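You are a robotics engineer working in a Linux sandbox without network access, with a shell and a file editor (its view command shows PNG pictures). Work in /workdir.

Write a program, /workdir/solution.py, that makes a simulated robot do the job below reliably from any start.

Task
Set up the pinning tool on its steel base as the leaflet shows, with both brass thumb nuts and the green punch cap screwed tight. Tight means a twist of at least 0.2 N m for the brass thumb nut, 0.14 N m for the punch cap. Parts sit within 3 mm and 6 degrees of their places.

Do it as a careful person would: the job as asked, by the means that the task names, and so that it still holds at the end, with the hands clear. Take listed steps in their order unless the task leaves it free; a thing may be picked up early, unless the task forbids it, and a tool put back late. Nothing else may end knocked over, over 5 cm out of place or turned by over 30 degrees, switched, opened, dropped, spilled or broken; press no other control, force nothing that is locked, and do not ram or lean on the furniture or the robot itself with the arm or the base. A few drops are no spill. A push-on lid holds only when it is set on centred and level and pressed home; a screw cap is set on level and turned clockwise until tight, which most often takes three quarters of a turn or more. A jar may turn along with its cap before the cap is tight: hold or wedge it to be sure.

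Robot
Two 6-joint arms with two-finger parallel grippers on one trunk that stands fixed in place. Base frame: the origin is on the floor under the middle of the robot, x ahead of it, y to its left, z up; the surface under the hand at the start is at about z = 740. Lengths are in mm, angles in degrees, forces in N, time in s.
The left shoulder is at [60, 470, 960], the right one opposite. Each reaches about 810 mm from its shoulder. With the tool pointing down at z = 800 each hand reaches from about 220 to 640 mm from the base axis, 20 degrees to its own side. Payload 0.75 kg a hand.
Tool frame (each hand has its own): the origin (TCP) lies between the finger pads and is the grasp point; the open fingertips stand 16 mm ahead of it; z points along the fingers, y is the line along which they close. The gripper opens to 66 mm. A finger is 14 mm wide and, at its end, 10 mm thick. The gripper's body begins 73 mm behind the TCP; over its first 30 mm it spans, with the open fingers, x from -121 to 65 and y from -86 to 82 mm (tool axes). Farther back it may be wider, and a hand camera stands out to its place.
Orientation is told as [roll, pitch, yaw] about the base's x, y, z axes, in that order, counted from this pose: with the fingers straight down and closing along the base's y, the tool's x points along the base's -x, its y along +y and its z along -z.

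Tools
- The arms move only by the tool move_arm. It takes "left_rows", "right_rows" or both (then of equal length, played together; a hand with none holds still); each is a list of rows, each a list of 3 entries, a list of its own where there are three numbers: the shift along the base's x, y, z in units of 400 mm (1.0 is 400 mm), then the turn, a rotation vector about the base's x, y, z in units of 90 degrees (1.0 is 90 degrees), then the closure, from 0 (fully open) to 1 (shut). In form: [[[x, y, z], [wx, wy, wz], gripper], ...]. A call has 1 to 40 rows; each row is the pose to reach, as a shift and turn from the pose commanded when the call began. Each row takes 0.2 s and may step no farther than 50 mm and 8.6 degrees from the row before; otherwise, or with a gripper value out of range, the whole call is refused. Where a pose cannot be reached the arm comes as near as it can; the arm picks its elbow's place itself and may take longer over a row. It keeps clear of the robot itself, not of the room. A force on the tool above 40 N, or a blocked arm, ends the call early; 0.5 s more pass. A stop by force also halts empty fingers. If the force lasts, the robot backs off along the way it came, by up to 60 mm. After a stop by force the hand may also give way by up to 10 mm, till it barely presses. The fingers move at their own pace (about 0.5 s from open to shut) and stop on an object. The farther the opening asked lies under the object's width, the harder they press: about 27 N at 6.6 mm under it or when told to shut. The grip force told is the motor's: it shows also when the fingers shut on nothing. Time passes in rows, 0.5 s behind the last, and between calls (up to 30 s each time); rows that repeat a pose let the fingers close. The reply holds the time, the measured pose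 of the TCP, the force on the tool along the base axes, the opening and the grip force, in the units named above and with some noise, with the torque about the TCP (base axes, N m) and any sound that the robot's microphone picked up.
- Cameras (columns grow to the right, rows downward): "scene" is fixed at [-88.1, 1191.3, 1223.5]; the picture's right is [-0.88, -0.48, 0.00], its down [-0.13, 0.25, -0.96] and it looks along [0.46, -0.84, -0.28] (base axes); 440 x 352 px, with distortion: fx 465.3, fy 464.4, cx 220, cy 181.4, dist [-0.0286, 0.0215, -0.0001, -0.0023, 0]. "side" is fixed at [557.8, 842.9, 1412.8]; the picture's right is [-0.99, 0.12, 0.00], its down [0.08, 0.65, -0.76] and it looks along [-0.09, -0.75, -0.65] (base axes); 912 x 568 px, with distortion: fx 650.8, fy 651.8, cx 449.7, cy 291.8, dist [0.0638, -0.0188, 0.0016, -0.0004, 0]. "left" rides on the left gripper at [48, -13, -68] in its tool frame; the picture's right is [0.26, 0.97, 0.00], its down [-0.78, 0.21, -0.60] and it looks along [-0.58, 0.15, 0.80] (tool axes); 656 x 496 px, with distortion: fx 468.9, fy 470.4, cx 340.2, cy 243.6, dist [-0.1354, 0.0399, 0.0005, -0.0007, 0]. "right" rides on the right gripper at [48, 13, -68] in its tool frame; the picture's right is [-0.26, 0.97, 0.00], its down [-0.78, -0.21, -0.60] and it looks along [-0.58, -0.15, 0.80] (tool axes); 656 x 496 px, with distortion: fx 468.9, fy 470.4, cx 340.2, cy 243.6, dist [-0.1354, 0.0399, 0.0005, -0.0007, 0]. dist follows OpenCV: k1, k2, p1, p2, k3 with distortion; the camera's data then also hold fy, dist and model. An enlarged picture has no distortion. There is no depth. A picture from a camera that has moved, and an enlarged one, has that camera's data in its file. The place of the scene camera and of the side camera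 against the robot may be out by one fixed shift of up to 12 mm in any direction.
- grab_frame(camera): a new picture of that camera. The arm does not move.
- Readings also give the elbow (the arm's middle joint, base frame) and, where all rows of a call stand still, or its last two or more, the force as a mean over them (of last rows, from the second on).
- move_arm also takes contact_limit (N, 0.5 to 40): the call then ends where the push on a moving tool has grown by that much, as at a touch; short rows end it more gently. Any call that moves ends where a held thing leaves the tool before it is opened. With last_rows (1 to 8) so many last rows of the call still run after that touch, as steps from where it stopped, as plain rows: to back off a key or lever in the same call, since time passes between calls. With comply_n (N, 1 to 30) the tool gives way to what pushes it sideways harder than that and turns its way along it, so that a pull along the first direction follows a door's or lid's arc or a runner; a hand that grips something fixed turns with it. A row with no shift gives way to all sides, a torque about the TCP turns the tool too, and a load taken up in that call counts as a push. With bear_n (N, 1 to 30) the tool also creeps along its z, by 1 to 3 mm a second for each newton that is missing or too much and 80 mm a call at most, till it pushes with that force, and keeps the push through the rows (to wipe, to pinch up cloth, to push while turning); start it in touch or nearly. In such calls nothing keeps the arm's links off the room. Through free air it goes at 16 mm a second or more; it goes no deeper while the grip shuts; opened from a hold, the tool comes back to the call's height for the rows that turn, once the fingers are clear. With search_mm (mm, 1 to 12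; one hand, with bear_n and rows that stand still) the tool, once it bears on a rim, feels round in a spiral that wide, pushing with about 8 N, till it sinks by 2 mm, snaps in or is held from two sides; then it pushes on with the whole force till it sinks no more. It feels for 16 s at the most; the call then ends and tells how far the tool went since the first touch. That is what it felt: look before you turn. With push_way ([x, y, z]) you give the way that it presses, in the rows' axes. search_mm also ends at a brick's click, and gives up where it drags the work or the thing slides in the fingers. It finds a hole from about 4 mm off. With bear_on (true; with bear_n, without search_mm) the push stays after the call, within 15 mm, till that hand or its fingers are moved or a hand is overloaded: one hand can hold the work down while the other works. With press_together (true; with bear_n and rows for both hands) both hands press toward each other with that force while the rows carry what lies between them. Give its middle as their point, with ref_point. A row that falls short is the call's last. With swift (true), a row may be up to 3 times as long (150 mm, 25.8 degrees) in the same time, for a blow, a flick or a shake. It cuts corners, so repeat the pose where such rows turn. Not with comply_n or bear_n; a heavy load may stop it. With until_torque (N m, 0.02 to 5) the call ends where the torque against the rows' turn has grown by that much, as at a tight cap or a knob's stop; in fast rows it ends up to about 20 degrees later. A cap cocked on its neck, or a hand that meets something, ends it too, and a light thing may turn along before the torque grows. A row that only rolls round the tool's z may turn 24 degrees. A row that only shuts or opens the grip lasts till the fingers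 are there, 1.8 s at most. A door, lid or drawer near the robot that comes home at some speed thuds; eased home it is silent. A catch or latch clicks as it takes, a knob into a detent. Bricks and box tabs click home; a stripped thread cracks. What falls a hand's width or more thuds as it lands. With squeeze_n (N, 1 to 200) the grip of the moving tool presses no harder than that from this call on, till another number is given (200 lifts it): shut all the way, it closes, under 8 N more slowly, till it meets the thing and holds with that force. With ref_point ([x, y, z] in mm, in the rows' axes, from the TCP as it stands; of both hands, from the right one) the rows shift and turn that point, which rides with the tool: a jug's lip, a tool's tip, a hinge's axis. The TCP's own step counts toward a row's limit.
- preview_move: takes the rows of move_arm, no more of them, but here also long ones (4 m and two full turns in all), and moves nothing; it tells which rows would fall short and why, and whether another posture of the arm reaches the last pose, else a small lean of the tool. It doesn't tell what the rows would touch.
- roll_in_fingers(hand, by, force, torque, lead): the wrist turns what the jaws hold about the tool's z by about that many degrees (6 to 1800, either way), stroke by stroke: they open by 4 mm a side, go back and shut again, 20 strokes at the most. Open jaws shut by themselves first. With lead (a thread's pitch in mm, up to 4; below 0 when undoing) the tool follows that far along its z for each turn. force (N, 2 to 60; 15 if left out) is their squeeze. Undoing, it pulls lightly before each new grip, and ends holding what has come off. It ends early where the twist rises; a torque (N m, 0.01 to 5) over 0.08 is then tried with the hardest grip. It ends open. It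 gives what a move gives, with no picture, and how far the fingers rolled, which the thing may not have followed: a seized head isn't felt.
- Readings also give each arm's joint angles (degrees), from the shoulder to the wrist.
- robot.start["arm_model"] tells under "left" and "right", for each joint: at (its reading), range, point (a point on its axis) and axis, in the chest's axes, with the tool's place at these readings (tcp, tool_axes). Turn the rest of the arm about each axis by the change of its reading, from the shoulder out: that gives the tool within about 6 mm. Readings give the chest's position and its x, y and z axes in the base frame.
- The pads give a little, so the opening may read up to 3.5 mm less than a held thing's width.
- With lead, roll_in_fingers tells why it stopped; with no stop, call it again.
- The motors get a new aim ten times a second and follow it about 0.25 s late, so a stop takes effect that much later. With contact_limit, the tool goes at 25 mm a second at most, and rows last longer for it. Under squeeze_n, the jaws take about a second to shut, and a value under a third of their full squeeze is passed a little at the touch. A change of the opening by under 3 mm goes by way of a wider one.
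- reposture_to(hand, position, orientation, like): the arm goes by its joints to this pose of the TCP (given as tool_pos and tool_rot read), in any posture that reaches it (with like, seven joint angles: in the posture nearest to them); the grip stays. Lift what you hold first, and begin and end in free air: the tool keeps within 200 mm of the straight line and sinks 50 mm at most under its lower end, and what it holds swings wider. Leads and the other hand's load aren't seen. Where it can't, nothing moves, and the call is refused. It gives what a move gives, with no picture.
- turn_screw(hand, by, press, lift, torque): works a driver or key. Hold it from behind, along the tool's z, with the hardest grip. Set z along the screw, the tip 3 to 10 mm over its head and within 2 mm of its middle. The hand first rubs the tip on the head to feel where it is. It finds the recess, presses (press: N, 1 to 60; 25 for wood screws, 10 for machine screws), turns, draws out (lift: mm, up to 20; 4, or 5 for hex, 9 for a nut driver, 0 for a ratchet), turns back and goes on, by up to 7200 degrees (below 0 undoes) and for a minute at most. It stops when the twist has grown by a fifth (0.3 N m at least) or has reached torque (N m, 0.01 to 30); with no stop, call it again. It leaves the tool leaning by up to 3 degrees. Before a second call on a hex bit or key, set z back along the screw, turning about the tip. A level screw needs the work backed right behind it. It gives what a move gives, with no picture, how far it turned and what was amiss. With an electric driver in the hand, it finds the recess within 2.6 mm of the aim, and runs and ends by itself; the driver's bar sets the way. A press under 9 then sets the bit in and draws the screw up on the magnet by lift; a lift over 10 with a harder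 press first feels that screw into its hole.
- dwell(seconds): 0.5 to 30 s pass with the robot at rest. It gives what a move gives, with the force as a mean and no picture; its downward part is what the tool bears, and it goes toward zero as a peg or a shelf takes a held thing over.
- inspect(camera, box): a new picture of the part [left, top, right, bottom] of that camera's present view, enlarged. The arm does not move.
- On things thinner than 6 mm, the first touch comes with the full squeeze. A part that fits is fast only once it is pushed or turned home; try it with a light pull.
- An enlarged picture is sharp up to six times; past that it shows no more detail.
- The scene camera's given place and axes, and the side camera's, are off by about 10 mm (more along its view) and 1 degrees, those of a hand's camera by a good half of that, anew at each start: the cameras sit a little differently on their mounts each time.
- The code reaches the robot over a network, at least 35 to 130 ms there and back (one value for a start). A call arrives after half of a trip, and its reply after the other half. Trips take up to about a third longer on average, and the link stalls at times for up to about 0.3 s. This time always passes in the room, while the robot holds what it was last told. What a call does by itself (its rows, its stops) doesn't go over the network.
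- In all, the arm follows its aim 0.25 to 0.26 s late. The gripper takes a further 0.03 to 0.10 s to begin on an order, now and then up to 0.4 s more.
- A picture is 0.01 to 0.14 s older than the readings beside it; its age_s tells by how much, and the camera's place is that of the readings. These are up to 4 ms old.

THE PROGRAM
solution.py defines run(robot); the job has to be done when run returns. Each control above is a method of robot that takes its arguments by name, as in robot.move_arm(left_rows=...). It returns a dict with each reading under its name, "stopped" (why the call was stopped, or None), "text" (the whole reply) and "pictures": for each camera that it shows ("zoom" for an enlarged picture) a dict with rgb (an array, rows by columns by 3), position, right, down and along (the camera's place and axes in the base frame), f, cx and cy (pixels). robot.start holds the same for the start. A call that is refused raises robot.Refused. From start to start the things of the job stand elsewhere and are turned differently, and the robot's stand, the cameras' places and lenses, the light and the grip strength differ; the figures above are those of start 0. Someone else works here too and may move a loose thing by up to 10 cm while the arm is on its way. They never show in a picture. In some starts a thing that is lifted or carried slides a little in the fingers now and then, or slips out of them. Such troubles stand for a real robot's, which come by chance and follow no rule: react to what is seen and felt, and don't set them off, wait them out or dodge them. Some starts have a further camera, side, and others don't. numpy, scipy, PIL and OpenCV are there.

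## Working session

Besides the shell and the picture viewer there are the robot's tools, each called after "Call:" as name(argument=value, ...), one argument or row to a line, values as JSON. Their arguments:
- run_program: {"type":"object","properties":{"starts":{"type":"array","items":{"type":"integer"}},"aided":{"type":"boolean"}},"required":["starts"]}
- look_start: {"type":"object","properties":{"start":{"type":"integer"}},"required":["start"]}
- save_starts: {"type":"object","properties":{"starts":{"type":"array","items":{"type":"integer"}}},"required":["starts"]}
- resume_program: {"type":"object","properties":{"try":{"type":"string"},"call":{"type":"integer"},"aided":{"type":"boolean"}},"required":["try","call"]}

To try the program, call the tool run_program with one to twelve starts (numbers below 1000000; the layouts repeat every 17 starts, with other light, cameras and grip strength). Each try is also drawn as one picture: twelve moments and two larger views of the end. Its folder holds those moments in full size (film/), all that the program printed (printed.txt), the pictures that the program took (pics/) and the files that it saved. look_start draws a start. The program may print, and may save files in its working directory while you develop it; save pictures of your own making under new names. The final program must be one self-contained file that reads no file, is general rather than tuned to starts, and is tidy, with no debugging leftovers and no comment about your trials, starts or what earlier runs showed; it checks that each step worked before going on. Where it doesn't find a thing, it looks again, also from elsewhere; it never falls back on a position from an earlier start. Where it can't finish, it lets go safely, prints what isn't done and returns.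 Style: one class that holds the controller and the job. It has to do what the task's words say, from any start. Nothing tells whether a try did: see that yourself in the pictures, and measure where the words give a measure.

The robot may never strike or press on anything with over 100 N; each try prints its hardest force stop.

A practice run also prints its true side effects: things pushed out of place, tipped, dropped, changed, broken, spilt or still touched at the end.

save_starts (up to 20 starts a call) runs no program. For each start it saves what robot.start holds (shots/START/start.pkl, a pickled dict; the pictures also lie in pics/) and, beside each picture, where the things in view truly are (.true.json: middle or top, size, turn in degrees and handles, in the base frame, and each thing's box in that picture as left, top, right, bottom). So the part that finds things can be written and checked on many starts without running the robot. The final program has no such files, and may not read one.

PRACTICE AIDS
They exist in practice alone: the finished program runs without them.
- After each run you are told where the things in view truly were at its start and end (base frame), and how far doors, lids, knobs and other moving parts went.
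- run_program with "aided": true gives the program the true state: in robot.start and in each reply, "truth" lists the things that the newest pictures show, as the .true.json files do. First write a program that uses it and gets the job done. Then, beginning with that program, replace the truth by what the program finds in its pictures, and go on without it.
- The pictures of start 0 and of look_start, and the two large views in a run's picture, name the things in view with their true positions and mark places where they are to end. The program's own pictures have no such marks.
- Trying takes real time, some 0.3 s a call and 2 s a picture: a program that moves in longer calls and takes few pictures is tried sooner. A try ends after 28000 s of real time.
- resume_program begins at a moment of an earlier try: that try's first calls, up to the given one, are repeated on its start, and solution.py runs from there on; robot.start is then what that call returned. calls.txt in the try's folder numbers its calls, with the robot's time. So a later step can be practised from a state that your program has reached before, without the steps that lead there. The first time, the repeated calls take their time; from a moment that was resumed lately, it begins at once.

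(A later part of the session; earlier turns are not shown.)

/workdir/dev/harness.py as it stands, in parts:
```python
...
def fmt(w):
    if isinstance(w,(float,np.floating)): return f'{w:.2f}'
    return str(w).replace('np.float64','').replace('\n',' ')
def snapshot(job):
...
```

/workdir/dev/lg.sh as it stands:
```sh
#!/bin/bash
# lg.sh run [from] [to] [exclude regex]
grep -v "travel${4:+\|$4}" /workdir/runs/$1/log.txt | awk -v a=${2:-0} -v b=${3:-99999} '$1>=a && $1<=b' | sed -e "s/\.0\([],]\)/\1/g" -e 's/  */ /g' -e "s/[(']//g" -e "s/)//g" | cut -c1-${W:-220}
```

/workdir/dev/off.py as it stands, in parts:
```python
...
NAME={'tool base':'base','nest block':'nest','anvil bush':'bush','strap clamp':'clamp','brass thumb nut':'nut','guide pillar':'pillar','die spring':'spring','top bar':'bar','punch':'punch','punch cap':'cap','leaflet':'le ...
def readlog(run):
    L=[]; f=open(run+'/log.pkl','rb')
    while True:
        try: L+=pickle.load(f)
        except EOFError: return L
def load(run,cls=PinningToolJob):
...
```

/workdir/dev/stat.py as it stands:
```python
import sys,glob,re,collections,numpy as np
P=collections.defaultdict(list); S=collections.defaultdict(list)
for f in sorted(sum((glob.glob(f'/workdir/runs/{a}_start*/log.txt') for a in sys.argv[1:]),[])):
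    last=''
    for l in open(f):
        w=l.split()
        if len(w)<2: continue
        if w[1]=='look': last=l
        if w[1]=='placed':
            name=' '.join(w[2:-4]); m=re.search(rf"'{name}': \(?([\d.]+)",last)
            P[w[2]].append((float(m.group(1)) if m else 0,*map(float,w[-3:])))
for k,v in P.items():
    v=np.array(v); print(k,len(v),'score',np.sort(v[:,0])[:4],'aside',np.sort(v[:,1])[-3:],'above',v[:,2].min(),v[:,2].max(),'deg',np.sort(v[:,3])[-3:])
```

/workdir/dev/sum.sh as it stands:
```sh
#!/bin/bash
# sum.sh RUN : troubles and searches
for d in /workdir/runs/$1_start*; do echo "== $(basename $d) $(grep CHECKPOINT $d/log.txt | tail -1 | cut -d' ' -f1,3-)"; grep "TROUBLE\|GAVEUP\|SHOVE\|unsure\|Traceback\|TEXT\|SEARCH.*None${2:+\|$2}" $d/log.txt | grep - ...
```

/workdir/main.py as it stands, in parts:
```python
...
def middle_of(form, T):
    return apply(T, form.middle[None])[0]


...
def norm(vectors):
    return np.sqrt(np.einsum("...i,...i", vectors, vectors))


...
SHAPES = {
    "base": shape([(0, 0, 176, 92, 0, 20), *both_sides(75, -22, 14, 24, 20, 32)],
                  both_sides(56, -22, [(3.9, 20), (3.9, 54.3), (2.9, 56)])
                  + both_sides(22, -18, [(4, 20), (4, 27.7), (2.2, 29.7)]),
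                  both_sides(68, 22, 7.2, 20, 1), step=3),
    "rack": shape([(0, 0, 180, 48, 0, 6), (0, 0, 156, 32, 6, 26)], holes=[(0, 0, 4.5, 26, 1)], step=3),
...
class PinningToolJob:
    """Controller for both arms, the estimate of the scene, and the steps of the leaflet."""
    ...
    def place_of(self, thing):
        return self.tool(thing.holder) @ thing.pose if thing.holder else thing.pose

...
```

Call:
run_program(
  starts=[24,19,21,17,20,28,31,25],
  aided=true,
)

```text
start 24: the program ran to its end; ended at 1452 s after 732 calls; force stops 0; side effects: none; picture: runs/025_start24/film.png
truly, at the start (base frame, mm): tool base middle [511.0, 83.0, 768.0], turned -92.0 degrees; nest block middle [518.0, -252.0, 746.0], turned -45.0 degrees; anvil bush middle [420.0, 181.0, 752.0], turned 127.0 degrees; strap clamp middle [396.0, -73.0, 744.0], turned -39.0 degrees; guide pillar middle [626.0, 318.0, 788.0], turned -90.0 degrees; die spring middle [540.0, 289.0, 760.0], turned -101.0 degrees; strap clamp middle [421.0, -201.0, 744.0], turned -77.0 degrees; guide pillar middle [626.0, 202.0, 788.0], turned -90.0 degrees; die spring middle [548.0, 217.0, 760.0], turned -143.0 degrees; top bar middle [551.0, -148.0, 752.0], turned 174.0 degrees; punch middle [768.0, 359.0, 746.0], turned -121.0 degrees; brass thumb nut middle [635.0, -37.0, 747.0], turned 57.0 degrees; brass thumb nut middle [493.0, 218.0, 747.0], turned 177.0 degrees; punch cap middle [610.0, 27.0, 757.0], turned 71.0 degrees; jack board middle [335.0, 685.0, 748.0], turned -98.0 degrees; brown mailer right inner wall middle [355.0, 806.0, 741.0], turned to 0.0 degrees (shut 90.0, open 0.0)
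truly, at the end (base frame, mm): tool base middle [510.0, 84.0, 768.0], turned -92.0 degrees; nest block middle [507.0, 85.0, 766.0], turned -92.0 degrees; anvil bush middle [524.0, 84.0, 772.0], turned 126.0 degrees; strap clamp middle [490.0, 141.0, 776.0], turned -92.0 degrees; guide pillar middle [535.0, 151.0, 788.0], turned -81.0 degrees; die spring middle [535.0, 151.0, 780.0], turned -102.0 degrees; strap clamp middle [487.0, 29.0, 776.0], turned 89.0 degrees; guide pillar middle [530.0, 15.0, 788.0], turned -102.0 degrees; die spring middle [529.0, 15.0, 780.0], turned -145.0 degrees; top bar middle [533.0, 83.0, 812.0], turned -93.0 degrees; punch middle [525.0, 83.0, 812.0], turned 92.0 degrees; brass thumb nut middle [486.0, 29.0, 788.0], turned 49.0 degrees; brass thumb nut middle [490.0, 141.0, 788.0], turned 107.0 degrees; punch cap middle [525.0, 83.0, 832.0], turned -178.0 degrees; jack board middle [335.0, 685.0, 748.0], turned -98.0 degrees; yellow plug middle [405.0, -359.0, 746.0], turned 0.0 degrees
truly, parts that move: brown mailer right inner wall turns from 90 (shut) to 0 (open) degrees: 0 at the start, 0 to 0 on the way, 0 at the end

start 19: the program ran to its end; ended at 1435 s after 704 calls; force stops 0; side effects: none; picture: runs/025_start19/film.png
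truly, at the start (base frame, mm): tool base middle [426.0, 0.0, 768.0], turned -90.0 degrees; nest block middle [355.0, -211.0, 746.0], turned 99.0 degrees; anvil bush middle [342.0, -13.0, 752.0], turned -1.0 degrees; strap clamp middle [371.0, -322.0, 744.0], turned 94.0 degrees; guide pillar middle [576.0, 268.0, 788.0], turned -90.0 degrees; die spring middle [350.0, 269.0, 760.0], turned 87.0 degrees; strap clamp middle [486.0, -341.0, 744.0], turned 81.0 degrees; guide pillar middle [576.0, 152.0, 788.0], turned -90.0 degrees; die spring middle [506.0, 200.0, 760.0], turned 165.0 degrees; top bar middle [495.0, -200.0, 752.0], turned 94.0 degrees; punch middle [329.0, 88.0, 746.0], turned -71.0 degrees; brass thumb nut middle [596.0, 48.0, 747.0], turned -119.0 degrees; brass thumb nut middle [397.0, 264.0, 747.0], turned 164.0 degrees; punch cap middle [522.0, -44.0, 757.0], turned 44.0 degrees; yellow plug middle [355.0, -409.0, 746.0], turned 0.0 degrees; blue plug middle [390.0, -421.0, 746.0], turned 0.0 degrees
truly, at the end (base frame, mm): tool base middle [423.0, 2.0, 768.0], turned -91.0 degrees; nest block middle [420.0, 2.0, 766.0], turned -91.0 degrees; anvil bush middle [438.0, 2.0, 772.0], turned -15.0 degrees; strap clamp middle [401.0, -54.0, 776.0], turned -90.0 degrees; guide pillar middle [447.0, 70.0, 788.0], turned -79.0 degrees; die spring middle [447.0, 70.0, 780.0], turned 162.0 degrees; strap clamp middle [402.0, 58.0, 776.0], turned -91.0 degrees; guide pillar middle [444.0, -66.0, 788.0], turned -103.0 degrees; die spring middle [444.0, -66.0, 780.0], turned 165.0 degrees; top bar middle [446.0, 1.0, 812.0], turned -92.0 degrees; punch middle [438.0, 2.0, 812.0], turned 90.0 degrees; brass thumb nut middle [401.0, -54.0, 788.0],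 turned -138.0 degrees; brass thumb nut middle [402.0, 58.0, 788.0], turned 68.0 degrees; punch cap middle [438.0, 2.0, 832.0], turned 84.0 degrees; yellow plug middle [355.0, -409.0, 746.0], turned 0.0 degrees; blue plug middle [390.0, -421.0, 746.0], turned 0.0 degrees
truly, parts that move: brown mailer right inner wall turns from 90 (shut) to 0 (open) degrees: 0 at the start, 0 to 0 on the way, 0 at the end

start 21: the program ran to its end; ended at 1485 s after 729 calls; force stops 0; side effects: none; picture: runs/025_start21/film.png
truly, at the start (base frame, mm): tool base middle [361.0, 10.0, 768.0], turned 170.0 degrees; nest block middle [333.0, -172.0, 746.0], turned -60.0 degrees; anvil bush middle [346.0, 326.0, 752.0], turned -137.0 degrees; strap clamp middle [611.0, -182.0, 744.0], turned -71.0 degrees; guide pillar middle [526.0, 368.0, 788.0], turned -90.0 degrees; die spring middle [562.0, 258.0, 760.0], turned 161.0 degrees; strap clamp middle [508.0, -118.0, 744.0], turned -12.0 degrees; guide pillar middle [526.0, 252.0, 788.0], turned -90.0 degrees; die spring middle [411.0, 427.0, 760.0], turned -89.0 degrees; top bar middle [515.0, 59.0, 752.0], turned -74.0 degrees; punch middle [397.0, 175.0, 746.0], turned 29.0 degrees; brass thumb nut middle [508.0, 177.0, 747.0], turned 0.0 degrees; brass thumb nut middle [293.0, 196.0, 747.0], turned 36.0 degrees; punch cap middle [713.0, 358.0, 757.0], turned -77.0 degrees; yellow plug middle [305.0, -309.0, 746.0], turned 0.0 degrees; blue plug middle [340.0, -321.0, 746.0], turned 0.0 degrees
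truly, at the end (base frame, mm): tool base middle [360.0, 12.0, 768.0], turned 170.0 degrees; nest block middle [361.0, 15.0, 766.0], turned 169.0 degrees; anvil bush middle [358.0, -2.0, 772.0], turned -163.0 degrees; strap clamp middle [310.0, 44.0, 776.0], turned -10.0 degrees; guide pillar middle [422.0, -23.0, 788.0], turned -135.0 degrees; die spring middle [289.0, 4.0, 780.0], turned 16.0 degrees; strap clamp middle [420.0, 24.0, 776.0], turned -10.0 degrees; guide pillar middle [289.0, 4.0, 788.0], turned 158.0 degrees; die spring middle [423.0, -22.0, 780.0], turned -143.0 degrees; top bar middle [355.0, -9.0, 812.0], turned 168.0 degrees; punch middle [357.0, -1.0, 812.0], turned 112.0 degrees; brass thumb nut middle [309.0, 44.0, 788.0], turned -28.0 degrees; brass thumb nut middle [419.0, 24.0, 788.0], turned 22.0 degrees; punch cap middle [357.0, -1.0, 832.0], turned -118.0 degrees; red plug middle [375.0, -333.0, 746.0], turned 0.0 degrees; blue plug middle [340.0, -321.0, 746.0], turned 0.0 degrees

start 17: the program ran to its end; ended at 1823 s after 996 calls; force stops 0; side effects: none; picture: runs/025_start17/film.png
truly, at the start (base frame, mm): tool base middle [476.0, 100.0, 768.0], turned -90.0 degrees; nest block middle [460.0, -108.0, 746.0], turned -151.0 degrees; anvil bush middle [400.0, 46.0, 752.0], turned 151.0 degrees; strap clamp middle [554.0, -101.0, 744.0], turned 108.0 degrees; guide pillar middle [626.0, 368.0, 788.0], turned -90.0 degrees; die spring middle [725.0, 444.0, 760.0], turned 57.0 degrees; strap clamp middle [393.0, -20.0, 744.0], turned -4.0 degrees; guide pillar middle [626.0, 252.0, 788.0], turned -90.0 degrees; die spring middle [449.0, 222.0, 760.0], turned 41.0 degrees; top bar middle [628.0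, -72.0, 752.0], turned -92.0 degrees; punch middle [608.0, 67.0, 746.0], turned 46.0 degrees; brass thumb nut middle [718.0, 356.0, 747.0], turned -101.0 degrees; brass thumb nut middle [398.0, 235.0, 747.0], turned 66.0 degrees; punch cap middle [456.0, 315.0, 757.0], turned 75.0 degrees; jack board middle [335.0, 735.0, 748.0], turned -98.0 degrees; brown mailer right inner wall middle [355.0, 856.0, 741.0], turned to 0.0 degrees (shut 90.0, open 0.0)
truly, at the end (base frame, mm): tool base middle [472.0, 102.0, 768.0], turned -91.0 degrees; nest block middle [469.0, 102.0, 766.0], turned -90.0 degrees; anvil bush middle [486.0, 103.0, 772.0], turned 91.0 degrees; strap clamp middle [450.0, 46.0, 776.0], turned 91.0 degrees; guide pillar middle [496.0, 170.0, 788.0], turned -79.0 degrees; die spring middle [493.0, 34.0, 780.0], turned 78.0 degrees; strap clamp middle [451.0, 159.0, 776.0], turned -91.0 degrees; guide pillar middle [493.0, 34.0, 788.0], turned -102.0 degrees; die spring middle [495.0, 170.0, 780.0], turned 164.0 degrees; top bar middle [494.0, 102.0, 812.0], turned -92.0 degrees; punch middle [486.0, 103.0, 812.0], turned -13.0 degrees; brass thumb nut middle [450.0, 46.0, 788.0], turned 176.0 degrees; brass thumb nut middle [451.0, 158.0, 788.0], turned -141.0 degrees; punch cap middle [486.0, 102.0, 832.0], turned 4.0 degrees; yellow plug middle [405.0, -309.0, 746.0], turned 0.0 degrees; blue plug middle [440.0, -321.0, 746.0], turned 0.0 degrees
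truly, parts that move: brown mailer right inner wall turns from 90 (shut) to 0 (open) degrees: 0 at the start, 0 to 0 on the way, 0 at the end

start 20: the program ran to its end; ended at 1685 s after 820 calls; force stops 0; side effects: none; picture: runs/025_start20/film.png
truly, at the start (base frame, mm): tool base middle [412.0, 84.0, 768.0], turned 176.0 degrees; nest block middle [313.0, -189.0, 746.0], turned 111.0 degrees; anvil bush middle [438.0, 431.0, 752.0], turned -71.0 degrees; strap clamp middle [282.0, -7.0, 744.0], turned -93.0 degrees; guide pillar middle [476.0, 368.0, 788.0], turned -90.0 degrees; die spring middle [411.0, 279.0, 760.0], turned -170.0 degrees; strap clamp middle [434.0, -81.0, 744.0], turned -135.0 degrees; guide pillar middle [476.0, 252.0, 788.0], turned -90.0 degrees; die spring middle [276.0, 128.0, 760.0], turned -156.0 degrees; top bar middle [467.0, -193.0, 752.0], turned 16.0 degrees; punch middle [319.0, 357.0, 746.0], turned -1.0 degrees; brass thumb nut middle [282.0, 267.0, 747.0], turned -79.0 degrees; brass thumb nut middle [339.0, 208.0, 747.0], turned -178.0 degrees; punch cap middle [631.0, 401.0, 757.0], turned 64.0 degrees; yellow plug middle [255.0, -309.0, 746.0], turned 0.0 degrees; blue plug middle [290.0, -321.0, 746.0], turned 0.0 degrees
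truly, at the end (base frame, mm): tool base middle [409.0, 89.0, 768.0], turned 177.0 degrees; nest block middle [410.0, 92.0, 766.0], turned 178.0 degrees; anvil bush middle [409.0, 75.0, 772.0], turned -103.0 degrees; strap clamp middle [466.0, 108.0, 776.0], turned 178.0 degrees; guide pillar middle [340.0, 71.0, 788.0], turned -172.0 degrees; die spring middle [476.0, 63.0, 780.0], turned 177.0 degrees; strap clamp middle [355.0, 113.0, 776.0], turned -2.0 degrees; guide pillar middle [476.0, 63.0, 788.0], turned -128.0 degrees; die spring middle [340.0, 71.0, 780.0], turned 111.0 degrees; top bar middle [407.0, 67.0, 812.0], turned 176.0 degrees; punch middle [408.0, 75.0, 812.0], turned -41.0 degrees; brass thumb nut middle [355.0, 113.0, 788.0], turned -89.0 degrees; brass thumb nut middle [466.0, 108.0, 788.0], turned 73.0 degrees; punch cap middle [408.0, 75.0, 832.0], turned -56.0 degrees; red plug middle [325.0, -333.0, 746.0], turned 0.0 degrees; blue plug middle [290.0, -321.0, 746.0], turned 0.0 degrees

start 28: the program ran to its end; ended at 1608 s after 813 calls; force stops 0; side effects: none; picture: runs/025_start28/film.png
truly, at the start (base frame, mm): tool base middle [385.0, 136.0, 768.0], turned -78.0 degrees; nest block middle [413.0, -121.0, 746.0], turned -125.0 degrees; anvil bush middle [359.0, 293.0, 752.0], turned 13.0 degrees; strap clamp middle [357.0, -13.0, 744.0], turned 48.0 degrees; guide pillar middle [526.0, 368.0, 788.0], turned -90.0 degrees; die spring middle [293.0, 310.0, 760.0], turned 66.0 degrees; strap clamp middle [440.0, -1.0, 744.0], turned -150.0 degrees; guide pillar middle [526.0, 252.0, 788.0], turned -90.0 degrees; die spring middle [432.0, 416.0, 760.0], turned 37.0 degrees; top bar middle [568.0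, -237.0, 752.0], turned 6.0 degrees; punch middle [276.0, 161.0, 746.0], turned -27.0 degrees; brass thumb nut middle [591.0, 398.0, 747.0], turned -161.0 degrees; brass thumb nut middle [659.0, -140.0, 747.0], turned 6.0 degrees; punch cap middle [428.0, 350.0, 757.0], turned 74.0 degrees; white plug middle [412.0, -309.0, 746.0], turned -180.0 degrees; blue plug middle [340.0, -321.0, 746.0], turned 0.0 degrees
truly, at the end (base frame, mm): tool base middle [384.0, 137.0, 768.0], turned -79.0 degrees; nest block middle [381.0, 136.0, 766.0], turned -79.0 degrees; anvil bush middle [398.0, 139.0, 772.0], turned 9.0 degrees; strap clamp middle [352.0, 188.0, 776.0], turned 101.0 degrees; guide pillar middle [418.0, 74.0, 788.0], turned -91.0 degrees; die spring middle [418.0, 74.0, 780.0], turned 78.0 degrees; strap clamp middle [374.0, 78.0, 776.0], turned -79.0 degrees; guide pillar middle [394.0, 208.0, 788.0], turned -68.0 degrees; die spring middle [394.0, 208.0, 780.0], turned -43.0 degrees; top bar middle [406.0, 141.0, 812.0], turned -81.0 degrees; punch middle [398.0, 140.0, 812.0], turned 161.0 degrees; brass thumb nut middle [352.0, 188.0, 788.0], turned 114.0 degrees; brass thumb nut middle [374.0, 78.0, 788.0], turned 11.0 degrees; punch cap middle [398.0, 140.0, 832.0], turned 11.0 degrees; jack board middle [235.0, 735.0, 748.0], turned -98.0 degrees; red plug middle [375.0, -333.0, 746.0], turned 0.0 degrees

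start 31: the program ran to its end; ended at 1435 s after 689 calls; force stops 0; side effects: none; picture: runs/025_start31/film.png
truly, at the start (base frame, mm): tool base middle [433.0, -40.0, 768.0], turned -100.0 degrees; nest block middle [584.0, -3.0, 746.0], turned -8.0 degrees; anvil bush middle [493.0, 101.0, 752.0], turned 145.0 degrees; strap clamp middle [335.0, -191.0, 744.0], turned -93.0 degrees; guide pillar middle [576.0, 268.0, 788.0], turned -90.0 degrees; die spring middle [430.0, 287.0, 760.0], turned 144.0 degrees; strap clamp middle [408.0, -228.0, 744.0], turned 109.0 degrees; guide pillar middle [576.0, 152.0, 788.0], turned -90.0 degrees; die spring middle [358.0, 97.0, 760.0], turned 21.0 degrees; top bar middle [583.0, -295.0, 752.0], turned 103.0 degrees; punch middle [378.0, 183.0, 746.0], turned 97.0 degrees; brass thumb nut middle [542.0, 71.0, 747.0], turned 9.0 degrees; brass thumb nut middle [596.0, -86.0, 747.0], turned -79.0 degrees; punch cap middle [477.0, 182.0, 757.0], turned 127.0 degrees; brown mailer right inner wall middle [305.0, 756.0, 741.0], turned to 0.0 degrees (shut 90.0, open 0.0); brown mailer right wall top middle [305.0, 790.0, 741.0], turned to 0.0 degrees (shut 90.0, open 0.0)
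truly, at the end (base frame, mm): tool base middle [429.0, -40.0, 768.0], turned -100.0 degrees; nest block middle [426.0, -39.0, 766.0], turned -100.0 degrees; anvil bush middle [442.0, -42.0, 772.0], turned -128.0 degrees; strap clamp middle [417.0, 18.0, 776.0], turned -100.0 degrees; guide pillar middle [463.0, 22.0, 788.0], turned -67.0 degrees; die spring middle [438.0, -111.0, 780.0], turned 17.0 degrees; strap clamp middle [398.0, -91.0, 776.0], turned 80.0 degrees; guide pillar middle [438.0, -111.0, 788.0], turned -111.0 degrees; die spring middle [463.0, 23.0, 780.0], turned 72.0 degrees; top bar middle [450.0, -45.0, 812.0], turned -101.0 degrees; punch middle [442.0, -43.0, 812.0], turned -49.0 degrees; brass thumb nut middle [417.0, 19.0, 788.0], turned -65.0 degrees; brass thumb nut middle [397.0, -91.0, 788.0], turned -111.0 degrees; punch cap middle [442.0, -44.0, 832.0], turned 105.0 degrees; yellow plug middle [355.0, -409.0, 746.0], turned 0.0 degrees; blue plug middle [390.0, -421.0, 746.0], turned 0.0 degrees
truly, parts that move: brown mailer right inner wall turns from 90 (shut) to 0 (open) degrees: 0 at the start, 0 to 0 on the way, 0 at the end; brown mailer right wall top turns from 90 (shut) to 0 (open) degrees: 0 at the start, 0 to 0 on the way, 0 at the end

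start 25: the program ran to its end; ended at 1274 s after 621 calls; force stops 0; side effects: none; picture: runs/025_start25/film.png
truly, at the start (base frame, mm): tool base middle [386.0, 78.0, 768.0], turned -18.0 degrees; nest block middle [339.0, -87.0, 746.0], turned 57.0 degrees; anvil bush middle [379.0, 206.0, 752.0], turned 51.0 degrees; strap clamp middle [526.0, 62.0, 744.0], turned -180.0 degrees; guide pillar middle [526.0, 368.0, 788.0], turned -90.0 degrees; die spring middle [410.0, 345.0, 760.0], turned -32.0 degrees; strap clamp middle [380.0, -188.0, 744.0], turned -124.0 degrees; guide pillar middle [526.0, 252.0, 788.0], turned -90.0 degrees; die spring middle [463.0, 337.0, 760.0], turned 147.0 degrees; top bar middle [496.0, -184.0, 752.0], turned -108.0 degrees; punch middle [337.0, 337.0, 746.0], turned -82.0 degrees; brass thumb nut middle [307.0, 195.0, 747.0], turned -157.0 degrees; brass thumb nut middle [438.0, 226.0, 747.0], turned -74.0 degrees; punch cap middle [377.0, 268.0, 757.0], turned 179.0 degrees; yellow plug middle [305.0, -309.0, 746.0], turned 0.0 degrees; blue plug middle [340.0, -321.0, 746.0], turned 0.0 degrees
truly, at the end (base frame, mm): tool base middle [384.0, 81.0, 768.0], turned -19.0 degrees; nest block middle [383.0, 78.0, 766.0], turned -19.0 degrees; anvil bush middle [389.0, 94.0, 772.0], turned 47.0 degrees; strap clamp middle [324.0, 78.0, 776.0], turned 161.0 degrees; guide pillar middle [455.0, 78.0, 788.0], turned 171.0 degrees; die spring middle [455.0, 78.0, 780.0], turned 7.0 degrees; strap clamp middle [430.0, 42.0, 776.0], turned -20.0 degrees; guide pillar middle [328.0, 125.0, 788.0], turned -166.0 degrees; die spring middle [328.0, 125.0, 780.0], turned 97.0 degrees; top bar middle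 [392.0, 101.0, 812.0], turned -21.0 degrees; punch middle [389.0, 94.0, 812.0], turned -44.0 degrees; brass thumb nut middle [324.0, 78.0, 788.0], turned -150.0 degrees; brass thumb nut middle [430.0, 41.0, 788.0], turned -101.0 degrees; punch cap middle [389.0, 94.0, 832.0], turned 146.0 degrees; jack board middle [235.0, 735.0, 748.0], turned -98.0 degrees; red plug middle [375.0, -333.0, 746.0], turned 0.0 degrees
```

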